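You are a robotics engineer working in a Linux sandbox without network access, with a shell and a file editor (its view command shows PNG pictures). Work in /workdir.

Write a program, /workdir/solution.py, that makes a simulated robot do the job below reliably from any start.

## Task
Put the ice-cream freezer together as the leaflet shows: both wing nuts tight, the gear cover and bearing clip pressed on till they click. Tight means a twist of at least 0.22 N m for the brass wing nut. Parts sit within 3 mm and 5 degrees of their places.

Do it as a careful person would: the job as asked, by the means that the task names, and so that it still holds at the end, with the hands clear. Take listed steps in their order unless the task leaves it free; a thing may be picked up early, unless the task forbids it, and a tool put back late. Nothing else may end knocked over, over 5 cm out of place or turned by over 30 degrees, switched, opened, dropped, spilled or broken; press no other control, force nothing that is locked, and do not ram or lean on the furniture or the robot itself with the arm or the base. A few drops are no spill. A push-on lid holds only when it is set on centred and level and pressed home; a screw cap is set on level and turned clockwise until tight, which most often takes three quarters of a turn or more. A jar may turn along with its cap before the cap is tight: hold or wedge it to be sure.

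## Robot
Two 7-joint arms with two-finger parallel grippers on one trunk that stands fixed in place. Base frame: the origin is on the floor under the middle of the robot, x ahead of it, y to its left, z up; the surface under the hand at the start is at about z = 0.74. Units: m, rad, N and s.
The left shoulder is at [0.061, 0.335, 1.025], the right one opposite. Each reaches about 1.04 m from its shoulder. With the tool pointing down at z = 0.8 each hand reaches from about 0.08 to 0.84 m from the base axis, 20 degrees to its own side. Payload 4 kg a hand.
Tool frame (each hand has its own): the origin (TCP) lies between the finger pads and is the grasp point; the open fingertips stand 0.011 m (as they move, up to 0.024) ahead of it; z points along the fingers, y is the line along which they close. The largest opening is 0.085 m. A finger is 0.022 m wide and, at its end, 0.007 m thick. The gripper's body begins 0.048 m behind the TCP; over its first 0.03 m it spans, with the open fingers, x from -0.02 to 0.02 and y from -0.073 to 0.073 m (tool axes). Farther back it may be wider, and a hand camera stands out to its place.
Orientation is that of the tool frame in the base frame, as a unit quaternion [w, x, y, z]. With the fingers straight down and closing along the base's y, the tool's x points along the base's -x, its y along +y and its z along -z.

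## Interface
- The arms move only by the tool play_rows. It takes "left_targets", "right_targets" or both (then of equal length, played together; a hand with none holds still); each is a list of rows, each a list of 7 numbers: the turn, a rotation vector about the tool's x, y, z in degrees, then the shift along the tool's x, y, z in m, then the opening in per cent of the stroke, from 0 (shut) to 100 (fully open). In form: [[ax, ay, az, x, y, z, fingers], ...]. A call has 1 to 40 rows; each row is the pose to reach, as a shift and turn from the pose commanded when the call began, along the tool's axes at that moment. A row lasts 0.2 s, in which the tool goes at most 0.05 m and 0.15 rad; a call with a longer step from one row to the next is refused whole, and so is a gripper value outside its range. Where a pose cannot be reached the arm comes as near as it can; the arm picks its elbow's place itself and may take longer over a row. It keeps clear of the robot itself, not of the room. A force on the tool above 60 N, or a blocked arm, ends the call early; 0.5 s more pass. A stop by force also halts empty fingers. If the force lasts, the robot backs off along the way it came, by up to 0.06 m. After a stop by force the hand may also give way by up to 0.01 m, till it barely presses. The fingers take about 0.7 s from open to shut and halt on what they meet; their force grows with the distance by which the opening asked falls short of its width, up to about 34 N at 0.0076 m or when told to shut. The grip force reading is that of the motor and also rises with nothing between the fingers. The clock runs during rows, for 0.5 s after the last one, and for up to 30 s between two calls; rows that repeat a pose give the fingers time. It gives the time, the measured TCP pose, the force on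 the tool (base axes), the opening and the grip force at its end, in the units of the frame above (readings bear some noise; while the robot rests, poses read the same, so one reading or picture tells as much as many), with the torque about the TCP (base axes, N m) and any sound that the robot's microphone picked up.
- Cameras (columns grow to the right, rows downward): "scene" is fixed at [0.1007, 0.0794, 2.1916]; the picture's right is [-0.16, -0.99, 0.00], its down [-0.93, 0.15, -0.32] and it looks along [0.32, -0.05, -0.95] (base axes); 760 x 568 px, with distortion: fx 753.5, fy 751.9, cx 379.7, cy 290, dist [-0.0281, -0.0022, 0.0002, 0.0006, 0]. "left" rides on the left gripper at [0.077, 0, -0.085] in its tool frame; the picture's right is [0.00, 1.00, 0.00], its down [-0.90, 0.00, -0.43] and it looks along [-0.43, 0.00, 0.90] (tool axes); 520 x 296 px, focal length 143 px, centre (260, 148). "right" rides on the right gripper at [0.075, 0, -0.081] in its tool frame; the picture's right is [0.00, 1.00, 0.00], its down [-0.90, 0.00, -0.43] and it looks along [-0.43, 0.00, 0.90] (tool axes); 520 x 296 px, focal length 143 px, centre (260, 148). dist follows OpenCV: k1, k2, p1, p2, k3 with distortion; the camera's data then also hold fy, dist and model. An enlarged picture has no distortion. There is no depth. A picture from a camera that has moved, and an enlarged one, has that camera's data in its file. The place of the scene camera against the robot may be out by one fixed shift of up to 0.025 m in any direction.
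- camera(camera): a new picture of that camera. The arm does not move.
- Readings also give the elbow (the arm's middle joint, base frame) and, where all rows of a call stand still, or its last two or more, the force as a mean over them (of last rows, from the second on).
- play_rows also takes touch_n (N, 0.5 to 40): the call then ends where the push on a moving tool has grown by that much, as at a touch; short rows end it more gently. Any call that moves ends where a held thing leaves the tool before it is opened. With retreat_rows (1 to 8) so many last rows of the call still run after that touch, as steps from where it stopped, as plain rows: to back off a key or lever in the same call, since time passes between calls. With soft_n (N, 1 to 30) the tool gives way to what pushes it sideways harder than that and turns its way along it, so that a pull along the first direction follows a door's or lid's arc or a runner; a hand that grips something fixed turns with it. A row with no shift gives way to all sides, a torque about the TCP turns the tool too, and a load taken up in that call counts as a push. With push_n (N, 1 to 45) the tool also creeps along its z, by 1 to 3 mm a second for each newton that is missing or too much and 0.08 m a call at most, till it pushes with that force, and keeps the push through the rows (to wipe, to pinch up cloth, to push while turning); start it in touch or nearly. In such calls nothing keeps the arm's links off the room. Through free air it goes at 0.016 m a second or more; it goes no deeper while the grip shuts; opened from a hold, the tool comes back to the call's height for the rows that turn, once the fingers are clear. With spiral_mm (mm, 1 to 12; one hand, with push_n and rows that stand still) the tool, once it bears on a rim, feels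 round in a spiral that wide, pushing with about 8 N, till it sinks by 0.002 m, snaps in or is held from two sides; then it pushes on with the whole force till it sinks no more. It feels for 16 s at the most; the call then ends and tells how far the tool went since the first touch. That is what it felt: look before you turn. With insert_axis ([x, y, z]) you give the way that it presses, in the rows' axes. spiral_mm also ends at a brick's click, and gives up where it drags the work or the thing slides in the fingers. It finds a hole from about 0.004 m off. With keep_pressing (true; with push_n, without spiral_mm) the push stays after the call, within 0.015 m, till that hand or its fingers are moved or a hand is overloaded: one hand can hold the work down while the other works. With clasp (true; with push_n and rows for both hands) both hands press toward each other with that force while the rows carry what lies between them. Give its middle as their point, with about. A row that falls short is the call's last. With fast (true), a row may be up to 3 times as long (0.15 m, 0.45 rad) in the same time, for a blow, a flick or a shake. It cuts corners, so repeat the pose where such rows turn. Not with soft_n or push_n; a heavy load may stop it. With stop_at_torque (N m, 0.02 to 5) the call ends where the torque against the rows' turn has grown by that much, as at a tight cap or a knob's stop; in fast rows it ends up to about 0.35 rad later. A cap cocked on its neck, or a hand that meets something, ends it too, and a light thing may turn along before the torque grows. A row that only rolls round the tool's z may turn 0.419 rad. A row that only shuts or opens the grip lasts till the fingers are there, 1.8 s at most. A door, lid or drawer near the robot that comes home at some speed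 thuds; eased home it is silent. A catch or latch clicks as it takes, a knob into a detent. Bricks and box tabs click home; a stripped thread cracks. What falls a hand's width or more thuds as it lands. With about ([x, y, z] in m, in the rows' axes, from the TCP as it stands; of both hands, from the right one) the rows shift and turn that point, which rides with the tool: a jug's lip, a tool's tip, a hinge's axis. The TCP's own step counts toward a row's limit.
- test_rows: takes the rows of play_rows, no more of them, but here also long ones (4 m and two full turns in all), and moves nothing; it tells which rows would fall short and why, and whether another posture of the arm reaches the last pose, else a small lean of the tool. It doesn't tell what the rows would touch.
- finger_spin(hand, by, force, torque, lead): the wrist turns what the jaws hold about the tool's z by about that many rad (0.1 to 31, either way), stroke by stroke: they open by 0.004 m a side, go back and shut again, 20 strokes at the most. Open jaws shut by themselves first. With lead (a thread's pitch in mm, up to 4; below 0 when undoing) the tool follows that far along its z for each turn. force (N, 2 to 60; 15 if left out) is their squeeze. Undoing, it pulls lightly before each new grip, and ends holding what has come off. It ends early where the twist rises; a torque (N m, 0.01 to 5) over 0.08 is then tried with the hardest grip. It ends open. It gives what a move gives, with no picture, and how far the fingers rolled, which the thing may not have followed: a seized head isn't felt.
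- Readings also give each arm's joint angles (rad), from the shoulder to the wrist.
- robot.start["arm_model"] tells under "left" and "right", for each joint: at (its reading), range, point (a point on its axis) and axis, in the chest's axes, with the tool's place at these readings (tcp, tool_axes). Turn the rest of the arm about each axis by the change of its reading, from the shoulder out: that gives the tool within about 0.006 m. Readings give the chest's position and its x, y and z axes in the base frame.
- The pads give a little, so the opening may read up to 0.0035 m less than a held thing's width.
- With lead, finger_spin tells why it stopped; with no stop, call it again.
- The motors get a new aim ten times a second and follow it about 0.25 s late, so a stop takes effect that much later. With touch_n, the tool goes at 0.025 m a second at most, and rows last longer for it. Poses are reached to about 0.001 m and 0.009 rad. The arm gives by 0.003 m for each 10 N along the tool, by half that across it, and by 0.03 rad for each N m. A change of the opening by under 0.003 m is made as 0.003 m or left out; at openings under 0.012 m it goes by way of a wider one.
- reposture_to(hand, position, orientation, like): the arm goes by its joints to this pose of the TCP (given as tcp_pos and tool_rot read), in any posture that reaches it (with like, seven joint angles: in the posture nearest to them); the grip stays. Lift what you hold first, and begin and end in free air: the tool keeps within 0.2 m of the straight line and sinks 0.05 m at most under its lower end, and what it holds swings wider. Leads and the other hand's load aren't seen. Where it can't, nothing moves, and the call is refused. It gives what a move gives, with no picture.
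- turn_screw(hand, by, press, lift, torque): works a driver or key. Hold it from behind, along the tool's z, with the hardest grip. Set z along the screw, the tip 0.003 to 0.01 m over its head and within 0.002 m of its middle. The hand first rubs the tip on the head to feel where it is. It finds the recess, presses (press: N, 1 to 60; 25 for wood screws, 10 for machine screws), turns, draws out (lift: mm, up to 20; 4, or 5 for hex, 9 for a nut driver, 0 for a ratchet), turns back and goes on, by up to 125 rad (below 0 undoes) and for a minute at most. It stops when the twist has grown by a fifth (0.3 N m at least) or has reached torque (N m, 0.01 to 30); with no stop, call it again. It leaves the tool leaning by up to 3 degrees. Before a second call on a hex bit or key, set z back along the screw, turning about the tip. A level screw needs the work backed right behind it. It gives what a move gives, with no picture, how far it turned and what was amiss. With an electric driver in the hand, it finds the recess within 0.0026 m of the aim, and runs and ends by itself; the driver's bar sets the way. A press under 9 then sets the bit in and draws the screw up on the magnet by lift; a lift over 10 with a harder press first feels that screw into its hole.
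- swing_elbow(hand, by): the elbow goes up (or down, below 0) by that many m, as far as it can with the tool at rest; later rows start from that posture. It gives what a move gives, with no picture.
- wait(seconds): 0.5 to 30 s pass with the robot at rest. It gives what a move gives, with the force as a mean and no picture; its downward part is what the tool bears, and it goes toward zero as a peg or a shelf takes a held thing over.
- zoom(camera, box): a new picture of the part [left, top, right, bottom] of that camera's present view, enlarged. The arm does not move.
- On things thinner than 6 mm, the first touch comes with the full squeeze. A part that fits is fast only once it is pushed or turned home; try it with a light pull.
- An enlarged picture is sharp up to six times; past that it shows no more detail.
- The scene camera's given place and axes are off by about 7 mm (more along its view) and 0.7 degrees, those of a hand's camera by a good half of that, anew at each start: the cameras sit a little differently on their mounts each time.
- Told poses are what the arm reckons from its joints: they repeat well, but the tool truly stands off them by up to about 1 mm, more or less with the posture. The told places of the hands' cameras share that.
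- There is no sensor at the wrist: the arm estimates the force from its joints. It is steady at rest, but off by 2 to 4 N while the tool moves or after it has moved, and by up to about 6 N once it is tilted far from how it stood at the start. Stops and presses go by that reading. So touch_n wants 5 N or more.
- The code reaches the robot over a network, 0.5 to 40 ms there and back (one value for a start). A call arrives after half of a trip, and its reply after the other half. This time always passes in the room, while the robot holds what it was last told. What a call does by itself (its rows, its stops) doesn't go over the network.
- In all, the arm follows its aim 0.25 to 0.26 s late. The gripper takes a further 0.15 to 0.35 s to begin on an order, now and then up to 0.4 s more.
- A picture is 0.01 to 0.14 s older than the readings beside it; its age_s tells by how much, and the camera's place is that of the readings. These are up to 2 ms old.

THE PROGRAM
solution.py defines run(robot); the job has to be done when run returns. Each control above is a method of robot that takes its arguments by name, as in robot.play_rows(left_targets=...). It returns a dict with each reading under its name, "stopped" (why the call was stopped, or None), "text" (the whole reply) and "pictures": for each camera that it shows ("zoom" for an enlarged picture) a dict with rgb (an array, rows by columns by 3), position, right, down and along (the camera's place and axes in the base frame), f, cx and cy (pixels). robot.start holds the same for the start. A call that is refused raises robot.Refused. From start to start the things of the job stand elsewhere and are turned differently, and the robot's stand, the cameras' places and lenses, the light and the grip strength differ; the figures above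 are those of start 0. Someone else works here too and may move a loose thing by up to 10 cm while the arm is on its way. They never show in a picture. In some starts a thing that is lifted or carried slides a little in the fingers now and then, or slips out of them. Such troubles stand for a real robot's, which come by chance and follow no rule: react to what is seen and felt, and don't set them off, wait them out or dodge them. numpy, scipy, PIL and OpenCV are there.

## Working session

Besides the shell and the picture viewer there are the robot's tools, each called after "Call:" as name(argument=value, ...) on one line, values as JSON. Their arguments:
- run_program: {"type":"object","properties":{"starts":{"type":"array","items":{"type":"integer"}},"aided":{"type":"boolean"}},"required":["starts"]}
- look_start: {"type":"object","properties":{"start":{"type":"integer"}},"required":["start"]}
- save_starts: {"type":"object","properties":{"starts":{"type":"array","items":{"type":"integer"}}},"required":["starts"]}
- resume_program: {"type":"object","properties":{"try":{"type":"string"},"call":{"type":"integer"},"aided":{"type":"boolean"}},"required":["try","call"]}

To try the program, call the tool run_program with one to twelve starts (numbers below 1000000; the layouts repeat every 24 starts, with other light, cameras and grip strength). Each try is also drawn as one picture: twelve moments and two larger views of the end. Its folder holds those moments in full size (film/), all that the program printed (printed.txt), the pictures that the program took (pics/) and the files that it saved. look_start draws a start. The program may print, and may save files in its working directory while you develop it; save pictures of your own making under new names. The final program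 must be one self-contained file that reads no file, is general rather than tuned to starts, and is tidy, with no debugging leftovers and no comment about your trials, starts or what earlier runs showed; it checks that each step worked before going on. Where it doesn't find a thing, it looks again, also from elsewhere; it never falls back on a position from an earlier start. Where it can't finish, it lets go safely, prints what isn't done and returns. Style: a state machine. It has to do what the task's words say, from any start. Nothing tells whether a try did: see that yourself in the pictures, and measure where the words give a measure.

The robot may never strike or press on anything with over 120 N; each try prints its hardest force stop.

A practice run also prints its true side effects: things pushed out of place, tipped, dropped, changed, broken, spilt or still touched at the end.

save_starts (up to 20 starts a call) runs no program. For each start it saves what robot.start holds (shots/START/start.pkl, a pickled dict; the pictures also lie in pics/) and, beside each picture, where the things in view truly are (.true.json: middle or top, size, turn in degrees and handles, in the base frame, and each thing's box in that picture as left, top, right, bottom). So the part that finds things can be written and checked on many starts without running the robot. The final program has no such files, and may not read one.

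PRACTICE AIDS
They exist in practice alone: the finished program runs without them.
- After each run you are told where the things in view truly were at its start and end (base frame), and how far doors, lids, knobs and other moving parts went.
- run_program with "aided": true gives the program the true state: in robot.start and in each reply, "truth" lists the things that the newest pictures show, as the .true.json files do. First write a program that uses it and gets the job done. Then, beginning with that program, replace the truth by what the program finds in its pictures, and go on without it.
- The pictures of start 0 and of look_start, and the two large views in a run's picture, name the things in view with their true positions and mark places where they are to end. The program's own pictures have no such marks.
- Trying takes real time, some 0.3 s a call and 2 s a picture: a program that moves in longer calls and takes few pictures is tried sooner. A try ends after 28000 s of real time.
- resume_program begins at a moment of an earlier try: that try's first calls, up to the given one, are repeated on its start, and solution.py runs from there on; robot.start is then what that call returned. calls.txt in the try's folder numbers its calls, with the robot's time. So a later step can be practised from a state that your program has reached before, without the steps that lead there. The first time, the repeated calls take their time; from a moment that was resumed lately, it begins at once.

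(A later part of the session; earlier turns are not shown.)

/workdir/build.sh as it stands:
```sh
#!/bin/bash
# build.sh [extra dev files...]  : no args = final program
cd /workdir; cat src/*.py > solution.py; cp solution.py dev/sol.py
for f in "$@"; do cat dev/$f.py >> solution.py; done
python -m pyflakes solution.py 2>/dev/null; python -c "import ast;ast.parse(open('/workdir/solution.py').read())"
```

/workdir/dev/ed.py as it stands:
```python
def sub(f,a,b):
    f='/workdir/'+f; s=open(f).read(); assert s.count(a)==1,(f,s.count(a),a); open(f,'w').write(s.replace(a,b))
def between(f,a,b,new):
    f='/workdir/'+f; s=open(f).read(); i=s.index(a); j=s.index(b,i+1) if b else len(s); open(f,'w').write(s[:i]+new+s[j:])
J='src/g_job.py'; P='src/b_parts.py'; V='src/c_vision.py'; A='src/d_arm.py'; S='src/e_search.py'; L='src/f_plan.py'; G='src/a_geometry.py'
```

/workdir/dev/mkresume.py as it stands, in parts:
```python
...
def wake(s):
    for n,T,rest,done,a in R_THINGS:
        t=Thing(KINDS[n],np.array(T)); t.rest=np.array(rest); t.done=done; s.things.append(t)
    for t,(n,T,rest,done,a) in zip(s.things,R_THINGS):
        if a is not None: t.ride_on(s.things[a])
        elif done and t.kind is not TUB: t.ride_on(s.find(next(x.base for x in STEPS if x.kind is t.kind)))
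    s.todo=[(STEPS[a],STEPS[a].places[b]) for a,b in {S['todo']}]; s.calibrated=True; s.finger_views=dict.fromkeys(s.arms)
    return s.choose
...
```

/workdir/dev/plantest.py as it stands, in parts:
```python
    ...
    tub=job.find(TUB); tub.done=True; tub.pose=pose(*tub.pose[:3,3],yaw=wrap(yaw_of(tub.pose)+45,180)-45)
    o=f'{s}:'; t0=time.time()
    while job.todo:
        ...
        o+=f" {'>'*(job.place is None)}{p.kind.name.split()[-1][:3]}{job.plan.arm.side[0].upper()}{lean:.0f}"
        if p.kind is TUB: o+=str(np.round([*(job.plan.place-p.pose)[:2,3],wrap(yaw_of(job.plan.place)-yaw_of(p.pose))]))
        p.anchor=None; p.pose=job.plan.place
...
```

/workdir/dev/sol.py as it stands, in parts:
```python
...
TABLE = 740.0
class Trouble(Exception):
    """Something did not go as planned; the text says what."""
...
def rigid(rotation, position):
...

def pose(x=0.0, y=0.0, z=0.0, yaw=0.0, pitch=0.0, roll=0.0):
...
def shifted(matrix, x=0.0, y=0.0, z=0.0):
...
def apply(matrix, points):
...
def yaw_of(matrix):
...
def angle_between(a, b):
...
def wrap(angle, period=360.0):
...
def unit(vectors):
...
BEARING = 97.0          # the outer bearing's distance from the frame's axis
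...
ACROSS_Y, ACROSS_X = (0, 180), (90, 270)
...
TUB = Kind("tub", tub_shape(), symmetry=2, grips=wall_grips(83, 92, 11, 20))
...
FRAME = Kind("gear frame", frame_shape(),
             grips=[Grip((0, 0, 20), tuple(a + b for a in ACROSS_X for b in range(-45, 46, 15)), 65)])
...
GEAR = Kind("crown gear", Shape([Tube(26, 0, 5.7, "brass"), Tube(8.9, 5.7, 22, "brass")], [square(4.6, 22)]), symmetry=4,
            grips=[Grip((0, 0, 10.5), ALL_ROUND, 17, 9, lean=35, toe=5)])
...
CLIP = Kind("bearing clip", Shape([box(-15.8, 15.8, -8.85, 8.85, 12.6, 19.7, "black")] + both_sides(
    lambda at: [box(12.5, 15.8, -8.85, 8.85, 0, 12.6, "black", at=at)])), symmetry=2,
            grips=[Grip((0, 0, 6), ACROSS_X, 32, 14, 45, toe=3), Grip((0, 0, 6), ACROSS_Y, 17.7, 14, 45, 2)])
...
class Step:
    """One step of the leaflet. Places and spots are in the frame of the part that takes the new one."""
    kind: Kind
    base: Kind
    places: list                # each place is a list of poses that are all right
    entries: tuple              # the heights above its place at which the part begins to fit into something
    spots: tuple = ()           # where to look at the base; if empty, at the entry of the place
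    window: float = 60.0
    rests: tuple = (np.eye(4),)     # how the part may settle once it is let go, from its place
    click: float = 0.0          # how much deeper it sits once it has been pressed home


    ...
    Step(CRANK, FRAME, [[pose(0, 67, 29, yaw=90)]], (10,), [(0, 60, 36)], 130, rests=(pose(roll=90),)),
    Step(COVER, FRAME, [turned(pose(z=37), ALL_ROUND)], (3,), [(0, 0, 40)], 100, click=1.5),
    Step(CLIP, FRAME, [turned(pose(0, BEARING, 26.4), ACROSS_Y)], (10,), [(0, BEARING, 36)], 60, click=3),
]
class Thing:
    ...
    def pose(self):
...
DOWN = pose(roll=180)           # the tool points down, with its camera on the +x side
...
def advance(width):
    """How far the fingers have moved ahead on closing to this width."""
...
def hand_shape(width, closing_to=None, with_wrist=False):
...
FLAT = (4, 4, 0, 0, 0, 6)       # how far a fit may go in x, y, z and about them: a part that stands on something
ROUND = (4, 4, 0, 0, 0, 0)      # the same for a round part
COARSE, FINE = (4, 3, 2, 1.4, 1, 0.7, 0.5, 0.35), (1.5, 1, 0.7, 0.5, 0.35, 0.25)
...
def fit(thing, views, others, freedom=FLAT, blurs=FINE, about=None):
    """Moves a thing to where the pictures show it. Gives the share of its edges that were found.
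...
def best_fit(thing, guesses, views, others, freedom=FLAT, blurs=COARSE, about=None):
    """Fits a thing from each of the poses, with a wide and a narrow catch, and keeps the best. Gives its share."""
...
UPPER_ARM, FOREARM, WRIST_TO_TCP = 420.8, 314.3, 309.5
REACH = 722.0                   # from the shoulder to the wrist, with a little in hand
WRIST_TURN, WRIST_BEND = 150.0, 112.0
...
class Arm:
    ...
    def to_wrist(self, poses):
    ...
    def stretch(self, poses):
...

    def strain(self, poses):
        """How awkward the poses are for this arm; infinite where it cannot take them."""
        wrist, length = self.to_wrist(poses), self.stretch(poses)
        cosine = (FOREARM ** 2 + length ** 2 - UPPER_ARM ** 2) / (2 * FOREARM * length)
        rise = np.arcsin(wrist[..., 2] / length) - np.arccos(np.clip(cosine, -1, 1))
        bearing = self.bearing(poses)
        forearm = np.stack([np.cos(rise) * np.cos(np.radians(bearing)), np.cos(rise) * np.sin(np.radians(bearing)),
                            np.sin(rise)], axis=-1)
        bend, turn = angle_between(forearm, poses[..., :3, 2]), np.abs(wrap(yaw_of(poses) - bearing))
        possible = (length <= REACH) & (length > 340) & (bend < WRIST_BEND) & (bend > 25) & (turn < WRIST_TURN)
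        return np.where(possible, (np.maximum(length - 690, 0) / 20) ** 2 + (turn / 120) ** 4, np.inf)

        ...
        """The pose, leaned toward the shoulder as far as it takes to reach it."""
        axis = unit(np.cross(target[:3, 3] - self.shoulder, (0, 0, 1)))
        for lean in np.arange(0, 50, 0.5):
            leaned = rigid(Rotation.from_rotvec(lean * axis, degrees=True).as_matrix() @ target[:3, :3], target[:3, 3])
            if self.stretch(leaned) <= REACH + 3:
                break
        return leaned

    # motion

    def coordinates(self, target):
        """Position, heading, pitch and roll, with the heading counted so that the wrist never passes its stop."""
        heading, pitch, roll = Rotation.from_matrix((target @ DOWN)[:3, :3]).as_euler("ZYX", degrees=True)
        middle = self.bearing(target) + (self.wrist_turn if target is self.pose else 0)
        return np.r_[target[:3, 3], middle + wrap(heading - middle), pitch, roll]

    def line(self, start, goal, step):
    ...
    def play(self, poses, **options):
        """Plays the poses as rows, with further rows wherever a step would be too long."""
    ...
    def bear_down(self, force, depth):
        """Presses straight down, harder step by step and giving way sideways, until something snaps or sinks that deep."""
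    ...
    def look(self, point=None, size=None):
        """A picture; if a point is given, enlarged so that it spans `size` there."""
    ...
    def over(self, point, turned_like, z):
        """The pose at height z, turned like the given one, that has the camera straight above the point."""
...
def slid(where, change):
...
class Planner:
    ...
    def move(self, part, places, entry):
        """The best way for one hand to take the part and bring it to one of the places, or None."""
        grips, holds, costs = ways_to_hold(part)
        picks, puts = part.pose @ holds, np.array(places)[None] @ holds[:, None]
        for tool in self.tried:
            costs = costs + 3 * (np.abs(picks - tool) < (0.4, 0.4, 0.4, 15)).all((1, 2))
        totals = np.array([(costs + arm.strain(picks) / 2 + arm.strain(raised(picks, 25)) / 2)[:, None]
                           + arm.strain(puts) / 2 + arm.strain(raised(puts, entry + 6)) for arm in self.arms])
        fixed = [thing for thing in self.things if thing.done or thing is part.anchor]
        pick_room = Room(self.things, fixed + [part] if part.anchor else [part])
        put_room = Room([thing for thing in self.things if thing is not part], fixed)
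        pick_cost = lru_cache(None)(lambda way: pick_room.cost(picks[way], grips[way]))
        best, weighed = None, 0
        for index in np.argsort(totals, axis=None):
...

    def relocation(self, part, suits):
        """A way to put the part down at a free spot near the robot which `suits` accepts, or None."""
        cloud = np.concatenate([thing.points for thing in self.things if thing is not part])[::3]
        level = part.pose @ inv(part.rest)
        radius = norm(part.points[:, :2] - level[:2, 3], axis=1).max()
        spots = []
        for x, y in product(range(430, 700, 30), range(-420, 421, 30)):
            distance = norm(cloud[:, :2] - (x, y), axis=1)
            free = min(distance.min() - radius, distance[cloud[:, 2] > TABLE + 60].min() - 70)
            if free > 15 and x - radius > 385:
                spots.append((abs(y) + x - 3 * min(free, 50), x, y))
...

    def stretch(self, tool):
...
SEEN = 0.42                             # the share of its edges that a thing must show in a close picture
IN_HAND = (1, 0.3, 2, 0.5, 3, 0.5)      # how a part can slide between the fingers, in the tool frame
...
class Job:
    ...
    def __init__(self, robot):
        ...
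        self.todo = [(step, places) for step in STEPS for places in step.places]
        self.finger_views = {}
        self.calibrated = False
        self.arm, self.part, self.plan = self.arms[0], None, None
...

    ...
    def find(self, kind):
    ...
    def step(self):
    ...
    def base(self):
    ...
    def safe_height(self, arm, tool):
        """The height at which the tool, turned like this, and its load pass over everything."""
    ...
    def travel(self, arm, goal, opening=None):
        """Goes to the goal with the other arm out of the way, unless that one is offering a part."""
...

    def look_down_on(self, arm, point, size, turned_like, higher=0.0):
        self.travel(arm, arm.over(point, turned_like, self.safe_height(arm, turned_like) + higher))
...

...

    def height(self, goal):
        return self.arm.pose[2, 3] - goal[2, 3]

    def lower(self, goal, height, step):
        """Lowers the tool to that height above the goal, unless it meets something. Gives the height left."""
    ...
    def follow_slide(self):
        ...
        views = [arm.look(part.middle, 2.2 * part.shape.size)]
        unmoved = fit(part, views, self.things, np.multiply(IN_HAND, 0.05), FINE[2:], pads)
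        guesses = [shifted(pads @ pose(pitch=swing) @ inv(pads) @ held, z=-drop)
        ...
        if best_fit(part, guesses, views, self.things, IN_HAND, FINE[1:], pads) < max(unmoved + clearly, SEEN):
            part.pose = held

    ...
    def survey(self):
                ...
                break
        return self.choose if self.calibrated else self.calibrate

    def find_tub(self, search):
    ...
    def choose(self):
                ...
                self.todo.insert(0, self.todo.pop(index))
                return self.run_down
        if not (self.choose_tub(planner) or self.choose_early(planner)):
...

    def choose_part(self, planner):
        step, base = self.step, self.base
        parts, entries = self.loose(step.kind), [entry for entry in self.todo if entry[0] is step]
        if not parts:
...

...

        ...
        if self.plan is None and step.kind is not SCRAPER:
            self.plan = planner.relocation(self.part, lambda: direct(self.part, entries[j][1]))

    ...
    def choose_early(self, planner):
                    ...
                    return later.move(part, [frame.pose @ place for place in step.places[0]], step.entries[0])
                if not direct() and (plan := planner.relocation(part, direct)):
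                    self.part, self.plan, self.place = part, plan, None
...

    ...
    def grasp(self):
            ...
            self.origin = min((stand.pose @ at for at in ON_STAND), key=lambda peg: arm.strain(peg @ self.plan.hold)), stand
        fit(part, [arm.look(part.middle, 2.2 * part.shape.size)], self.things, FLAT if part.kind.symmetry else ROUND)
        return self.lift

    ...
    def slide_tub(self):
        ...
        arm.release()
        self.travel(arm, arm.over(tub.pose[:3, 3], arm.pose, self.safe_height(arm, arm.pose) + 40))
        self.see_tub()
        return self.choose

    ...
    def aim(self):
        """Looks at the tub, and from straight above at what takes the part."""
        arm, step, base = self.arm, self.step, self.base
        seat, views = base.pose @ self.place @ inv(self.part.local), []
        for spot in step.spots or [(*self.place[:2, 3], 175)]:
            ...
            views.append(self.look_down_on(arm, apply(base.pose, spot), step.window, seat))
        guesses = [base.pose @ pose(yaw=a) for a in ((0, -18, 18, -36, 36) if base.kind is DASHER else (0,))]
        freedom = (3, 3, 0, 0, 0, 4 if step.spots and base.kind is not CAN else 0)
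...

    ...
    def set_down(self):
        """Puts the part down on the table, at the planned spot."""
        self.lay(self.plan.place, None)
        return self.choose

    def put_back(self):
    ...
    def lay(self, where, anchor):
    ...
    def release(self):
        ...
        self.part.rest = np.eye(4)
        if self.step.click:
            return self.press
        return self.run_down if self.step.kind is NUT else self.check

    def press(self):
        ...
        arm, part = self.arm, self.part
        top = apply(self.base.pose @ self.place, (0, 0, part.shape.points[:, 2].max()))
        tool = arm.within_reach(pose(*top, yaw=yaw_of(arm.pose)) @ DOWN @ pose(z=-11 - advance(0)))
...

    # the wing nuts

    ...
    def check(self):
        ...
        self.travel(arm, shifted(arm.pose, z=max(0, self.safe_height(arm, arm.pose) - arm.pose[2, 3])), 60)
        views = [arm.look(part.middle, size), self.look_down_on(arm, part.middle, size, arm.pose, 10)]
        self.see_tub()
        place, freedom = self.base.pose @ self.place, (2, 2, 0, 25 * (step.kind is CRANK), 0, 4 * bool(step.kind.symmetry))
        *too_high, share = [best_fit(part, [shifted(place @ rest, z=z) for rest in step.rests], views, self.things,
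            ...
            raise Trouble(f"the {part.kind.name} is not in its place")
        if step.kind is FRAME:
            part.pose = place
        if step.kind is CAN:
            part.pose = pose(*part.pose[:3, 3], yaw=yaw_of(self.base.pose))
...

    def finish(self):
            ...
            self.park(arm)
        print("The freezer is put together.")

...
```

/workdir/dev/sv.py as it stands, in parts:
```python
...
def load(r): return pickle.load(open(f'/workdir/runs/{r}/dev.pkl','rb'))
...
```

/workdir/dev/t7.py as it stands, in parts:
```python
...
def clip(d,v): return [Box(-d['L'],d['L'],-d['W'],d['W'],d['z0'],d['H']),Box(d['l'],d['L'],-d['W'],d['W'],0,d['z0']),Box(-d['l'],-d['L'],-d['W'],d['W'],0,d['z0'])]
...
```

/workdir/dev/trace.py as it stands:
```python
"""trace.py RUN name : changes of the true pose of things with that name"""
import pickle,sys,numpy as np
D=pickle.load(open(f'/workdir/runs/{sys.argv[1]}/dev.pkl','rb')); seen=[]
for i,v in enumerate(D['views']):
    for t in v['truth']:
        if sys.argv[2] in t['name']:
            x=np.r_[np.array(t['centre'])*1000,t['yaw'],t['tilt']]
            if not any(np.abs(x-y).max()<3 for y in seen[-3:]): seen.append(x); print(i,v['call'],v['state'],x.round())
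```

View /workdir/pics/m.png

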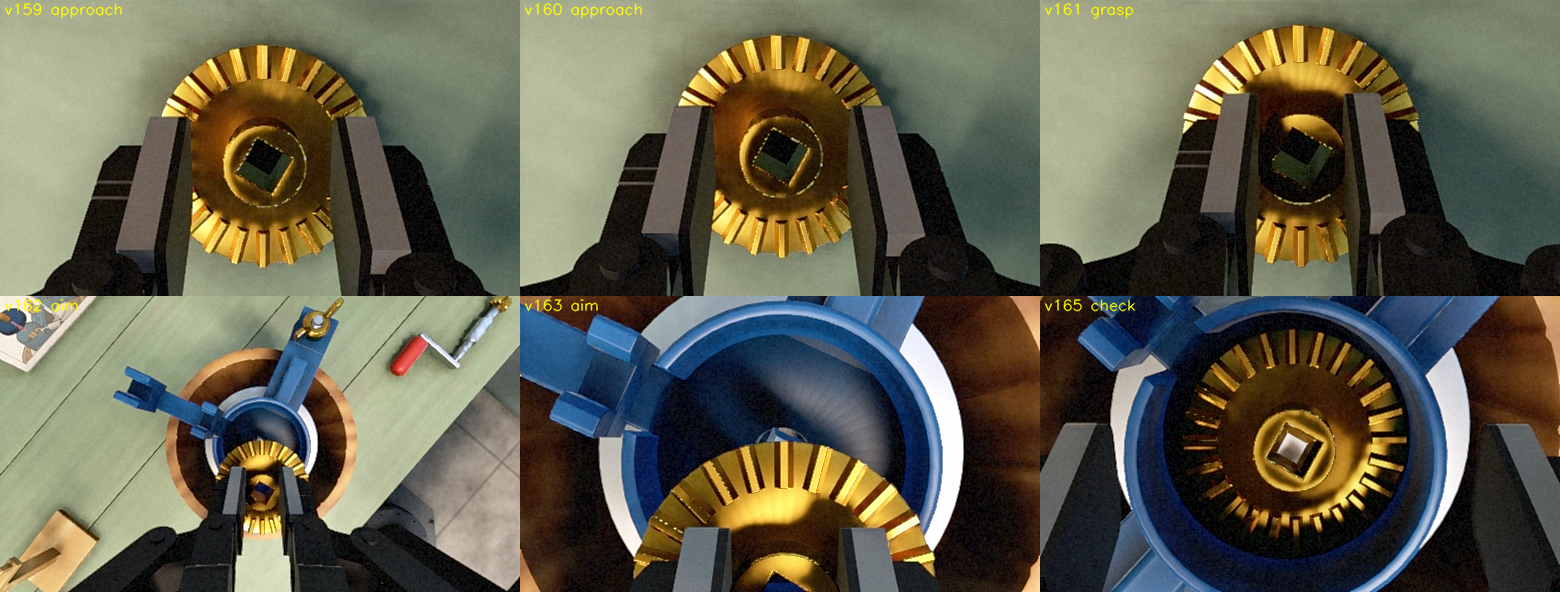

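```bash
cd /workdir/dev && python - <<'E'
from ed import *
# arm: bend, blocked view
between(A,"    def strain(self, poses):","    # motion",'''    def bend(self, poses):
        """The angle between the forearm and the tool, with the elbow up."""
        wrist, length, bearing = self.to_wrist(poses), self.stretch(poses), np.radians(self.bearing(poses))
        cosine = (FOREARM ** 2 + length ** 2 - UPPER_ARM ** 2) / (2 * FOREARM * length)
        rise = np.arcsin(wrist[..., 2] / length) - np.arccos(np.clip(cosine, -1, 1))
        forearm = np.stack([np.cos(rise) * np.cos(bearing), np.cos(rise) * np.sin(bearing), np.sin(rise)], axis=-1)
        return angle_between(forearm, poses[..., :3, 2])

    def strain(self, poses):
        """How awkward the poses are for this arm; infinite where it cannot take them."""
        length, bend, turn = self.stretch(poses), self.bend(poses), np.abs(wrap(yaw_of(poses) - self.bearing(poses)))
        possible = (length <= REACH) & (length > 340) & (bend < WRIST_BEND) & (bend > 25) & (turn < WRIST_TURN)
        return np.where(possible, (np.maximum(length - 690, 0) / 20) ** 2 + (turn / 120) ** 4, np.inf)

    def within_reach(self, target):
        """The pose, leaned toward the shoulder as far as it takes to reach it."""
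        axis = unit(np.cross(target[:3, 3] - self.shoulder, (0, 0, 1)))
        for lean in np.arange(0, 50, 0.5):
            leaned = rigid(Rotation.from_rotvec(lean * axis, degrees=True).as_matrix() @ target[:3, :3], target[:3, 3])
            if self.stretch(leaned) <= REACH + 3 and self.bend(leaned) <= WRIST_BEND + 1:
                break
        return leaned

''')
open('/workdir/'+A,'a').write('''
    def hides(self, tool, points):
        """Which of the points the hand and its load would hide from the camera, with the tool at that pose."""
        points, eye = apply(inv(tool), points), self.mount[:3, 3]
        hidden = hand_shape(round(self.width)).hides(points, eye, 1.0)
        if self.load is not None:
            into = inv(self.load.local)
            hidden |= self.load.shape.hides(apply(into, points), apply(into, eye), 1.0)
        return hidden
''')
between(J,"    def look_down_on(","    def height(self",'''    def look_down_on(self, point, size, turned_like, higher=0.0):
        """Looks at the point from straight above, or from as far back as it takes to see past the hand and its load."""
        arm, heading = self.arm, pose(*point, yaw=yaw_of(turned_like))
        field_of_view = apply(heading, list(product((-size / 5, 0, size / 5), (-size / 3, 0, size / 3), [0])))
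        height = self.safe_height(arm, turned_like) + higher
        tools = [arm.over(apply(heading, (-back, 0, 0)), turned_like, height) for back in range(0, 91, 15)]
        hidden = [arm.hides(arm.within_reach(tool), field_of_view).sum() + 0.4 * i for i, tool in enumerate(tools)]
        self.travel(arm, tools[np.argmin(hidden)])
        return arm.look(point, size)

    def see_tub(self, turned_like):
        """Finds the tub anew, since work on it may push it about."""
        tub = self.find(TUB)
        known, views = tub.pose, [self.look_down_on(apply(tub.pose, (0, 0, 125)), 270, turned_like, 15)]
        for offsets, enough in (((0,), 0.62), ((0, -12, 12), 0.52)):
            guesses = [slid(known, change) for change in product(offsets, offsets, (0, -13, 13))]
            if best_fit(tub, guesses, views, self.things) > enough:
                return
        tub.pose = known
        raise Trouble("the tub is not where it was")

''')
sub(J,'''        self.travel(arm, arm.over(tub.pose[:3, 3], arm.pose, self.safe_height(arm, arm.pose) + 40))
        self.see_tub()
''','''        self.see_tub(arm.pose)
''')
between(J,"        seat, views = base.pose @ self.place @ inv(self.part.local), []","        guesses = [base.pose",'''        seat = base.pose @ self.place @ inv(self.part.local)
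        self.see_tub(seat)
        views = [self.look_down_on(apply(base.pose, spot), step.window, seat)
                 for spot in step.spots or [(*self.place[:2, 3], 175)]]
''')
sub(J,"        arm, step, base = self.arm, self.step, self.base\n","        step, base = self.step, self.base\n")
sub(J,'''        views = [arm.look(part.middle, size), self.look_down_on(arm, part.middle, size, arm.pose, 10)]
        self.see_tub()
''','''        turned_like = arm.pose
        views = [arm.look(part.middle, size), self.look_down_on(part.middle, size, turned_like, 10)]
        self.see_tub(turned_like)
''')
# click
sub(J,'''        if self.step.click:
            return self.press
        return self.run_down''','''        return self.run_down''')
between(J,"        top = apply(self.base.pose @ self.place","    # the wing nuts",'''        top = apply(part.pose, (0, 0, part.shape.points[:, 2].max()))
        tool = arm.within_reach(pose(*top, yaw=yaw_of(arm.pose)) @ DOWN @ pose(z=-11 - advance(0)))
        self.travel(arm, shifted(tool, z=20), 0)
        self.lower(tool, 9, 5)
        self.lower(tool, -10, 1.5)
        arm.bear_down(42, 10)
        arm.play([shifted(arm.pose, z=rise) for rise in (0, 5, 15, 25, 25)])
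        if "snap" not in arm.heard:
            raise Trouble(f"the {part.kind.name} does not click home")
        return self.check

''')
sub(J,'''        if step.kind is FRAME:
            part.pose = place
''','''        if step.clicks and "snap" not in arm.heard:
            return self.press
        if step.kind is FRAME:
            part.pose = place
''')
sub(P,"    click: float = 0.0          # how much deeper it sits once it has been pressed home","    clicks: bool = False        # whether it has to be pressed home from there")
sub(P,"100, click=1.5)","100, clicks=True)")
sub(P,"pose(0, BEARING, 26.4), ACROSS_Y)], (10,), [(0, BEARING, 36)], 60, click=3)","pose(0, BEARING, 25.3), ACROSS_Y)], (11,), [(0, BEARING, 36)], 60, clicks=True)")
# clip does not swing
between(J,"        unmoved = fit(part, views","            part.pose = held",'''        freedom, swings = (IN_HAND[:4] + (0, 0), (0,)) if part.kind is CLIP else (IN_HAND, (0, -7, 7, -15, 15))
        unmoved = fit(part, views, self.things, np.multiply(freedom, 0.05), FINE[2:], pads)
        guesses = [shifted(pads @ pose(pitch=swing) @ inv(pads) @ held, z=-drop)
                   for drop, swing in product((0, 3, 6, 10, 15), swings)]
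        clearly = 0.03 if self.attempts else 0.09
        if best_fit(part, guesses, views, self.things, freedom, FINE[1:], pads) < max(unmoved + clearly, SEEN):
''')
sub(J,'''self.things, FLAT if part.kind.symmetry else ROUND)
        return self.lift''','''self.things,
            FLAT if part.kind.symmetry and part.kind is not GEAR else ROUND)
        return self.lift''')
# ground
sub(J,'''        self.finger_views = {}
''','''        self.ground = []            # places where things have stood, and which are therefore on the table
        self.finger_views = {}
''')
sub(J,'''                break
        return self.choose if self.calibrated''','''                break
        self.ground += [point[:2] for thing in self.things for point in thing.points if point[2] < TABLE + 2]
        return self.choose if self.calibrated''')
sub(J,"planner.relocation(self.part, lambda:","planner.relocation(self.part, self.ground, lambda:")
sub(J,"planner.relocation(part, direct)","planner.relocation(part, self.ground, direct)")
sub(L,'''    def relocation(self, part, suits):
        """A way to put the part down at a free spot near the robot which `suits` accepts, or None."""
''','''    def relocation(self, part, ground, suits):
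        """A way to put the part down near the robot, at a free spot within the ground that `suits` accepts; or None."""
''')
sub(L,'''        spots = []
        for x, y in product(range(430, 700, 30), range(-420, 421, 30)):''','''        border, spots = ConvexHull(ground).equations, []
        for x, y in product(range(430, 760, 30), range(-480, 481, 30)):''')
sub(L,"if free > 15 and x - radius > 385:","if free > 15 and -(border @ (x, y, 1)).max() > min(radius + 15, 60):")
sub(J,'''        self.lay(self.plan.place, None)
        return self.choose
''','''        part = self.part
        self.lay(self.plan.place, None)
        if best_fit(part, [part.pose], [self.arm.look(part.middle, 2.4 * part.shape.size)], self.things) < SEEN:
            raise Trouble(f"the {part.kind.name} is not where it was put down")
        return self.choose
''')
sub('dev/plantest.py',"    o=f'{s}:'","    job.ground=[p[:2] for t in job.things for p in t.points if p[2]<TABLE+2]\n    o=f'{s}:'")
sub('dev/plantest.py',"        if p.kind is TUB: o+=","        if p.kind is not TUB and job.place is None: o+=str(job.plan.place[:2,3])\n        if p.kind is TUB: o+=")
sub('dev/mkresume.py',"s.calibrated=True;","s.calibrated=True; s.ground=[p[:2] for t in s.things for p in t.points if p[2]<TABLE+2];")
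E
cd /workdir && ./build.sh && (timeout 550 python dev/plantest.py "[4,6,8,11,14]" > /tmp/p1.txt 2>&1 & timeout 550 python dev/plantest.py "[17,18,20]" > /tmp/p2.txt 2>&1; wait; cat /tmp/p1.txt /tmp/p2.txt); cat dev/smoke.py | head -50
```

```text
4: cylL-20 dasL0 scrL0 scrL0 lidL0 spaL-10 spaL0 >cliR-15[520. 270.] fraR-5 nutR0 nutR-15 geaR-5 craR-15 covR-5 cliL-5 2s
6: cylL0 dasL0 scrL0 scrL-20 lidL0 spaL0 spaR0 >covL-15[490. -90.] fraR-10 nutL0 nutR-25 geaR-10 craR-20 covL0 cliR-25 3s
8: cylL0 dasL-25 scrL-5 scrL-15 lidL-5 spaR0 spaL-10 >covR-15[460.  90.] fraR0 nutR0 nutR0 geaR0 craR-20 covR0 cliR-10 4s
11: cylL0 dasL0 scrL0 scrL0 lidL0 spaL0 spaL-5 >covL-15[550. -90.] fraR-10 nutR-5 nutL0 geaL-10 craR-25 covL0 cliR-30 5s
14: cylL0 dasR-5 scrL-10 scrL-20 lidR-5 spaR0 spaL0 >cliR-30[460.  60.] fraR-20 nutR0 nutR-5 geaR0 craR-15 covR0 cliR-15 1s
17: cylL-25 dasL-20 scrL0 scrL-5 lidL0 spaL0 spaR0 >cliR-35[ 550. -120.] fraR-10 nutR0 nutL0 geaL0 craR-20 covR-10 cliL-15 6s
18: cylL-10 dasL0 scrL-5 scrL-20 lidL0 spaL0 spaL0 >fraR-30[550. 360.] fraL0 nutR0 nutR-25 geaL-5 craL-5 covR-15 cliR-35 5s
20: >tubR0[-30.  45.  15.] cylL-20 dasL-5 scrL0 scrL-5 lidL0 spaL0 spaR-20 >cliR-20[ 520. -120.] fraR-15 nutR0 nutR-10 geaL-25 craR-15 covR-5 cliL-15 41s
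"""kinematic stand-in robot, to catch programming errors before a real try"""
import sys,os,pickle,copy; os.chdir('/tmp'); sys.path.insert(0,'/workdir')
from solution import *
import solution
from layouts import layout
class Fake:
    class Refused(Exception): pass
    def __init__(s,k):
        s.start=pickle.load(open(f'/workdir/shots/{k}/start.pkl','rb')); s.start['truth']=layout(k); s.r=dict(s.start); s.r['time']=0; s.T={}; s.M={}
        for h in('left','right'):
            q=s.r[h+'_tool_rot']; s.T[h]=rigid(Rotation.from_quat(list(q[1:])+[q[0]]).as_matrix(),1000*np.array(s.r[h+'_tcp_pos'])); s.M[h]=s.T[h][:3,:3].T@picture_axes(s.start['pictures'][h])
    def play_rows(s,**k):
        h='left' if 'left_targets' in k else 'right'; rows=np.array(k[h+'_targets']); assert 1<=len(rows)<=40 and 0<=rows[:,6].min() and rows[:,6].max()<=100
        Ts=[np.eye(4)]+[twist(np.r_[r[3:6]*1000,r[:3]]) for r in rows]
        for a,b in zip(Ts,Ts[1:]): d=inv(a)@b; assert norm(d[:3,3])<=50 and norm(turn_of(d))<=8.59,(d[:3,3],turn_of(d))
        s.T[h]=s.T[h]@Ts[-1]; q=Rotation.from_matrix(s.T[h][:3,:3]).as_quat(); s.r=dict(s.r); s.r['time']+=0.2*len(rows)+0.5
        s.r.update({h+'_tcp_pos':list(s.T[h][:3,3]/1000),h+'_tool_rot':[q[3],*q[:3]],h+'_grip_width':rows[-1,6]*0.00085}); return s.r
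    def finger_spin(s,**k): return s.r
    def wait(s,**k): return s.r
    def camera(s,camera):
        R=s.T[camera][:3,:3]@s.M[camera]; p=dict(rgb=np.zeros((296,520,3),np.uint8),right=R[:,0],down=R[:,1],along=R[:,2],f=143.,cx=260.,cy=148.); return dict(pictures={camera:p})
    def zoom(s,camera,box):
        assert 0<=box[0]<box[2]<=520 and 0<=box[1]<box[3]<=296,box
        p=s.camera(camera)['pictures'][camera]; k=520/(box[2]-box[0]); p.update(f=143*k,cx=(260-box[0])*k,cy=(148-box[1])*k); return dict(pictures={'zoom':p})
run(Fake(int(sys.argv[1])))
```

```bash
cd /workdir && ./build.sh hook && cat > dev/sum.sh <<'E'
#!/bin/bash
# sum.sh RUN : troubles and slides of each start
for d in /workdir/runs/$1_start*; do echo "--- ${d##*/}"; grep -h "!!\|SLIDE\|SUNK.*False\|Traceback\|Error" $d/log.txt | grep -v "put together" | sed 's/ cpu.*//; s/Trouble: //; s/^\[ *\([0-9]*\) *[0-9.]*\] */\1 /' | cut -c1-130 | awk '{k=$0; sub(/^[0-9]+ /,"",k); if(k!=p)print; p=k}'; done
E
chmod +x dev/sum.sh
```

```text
(no output)
```

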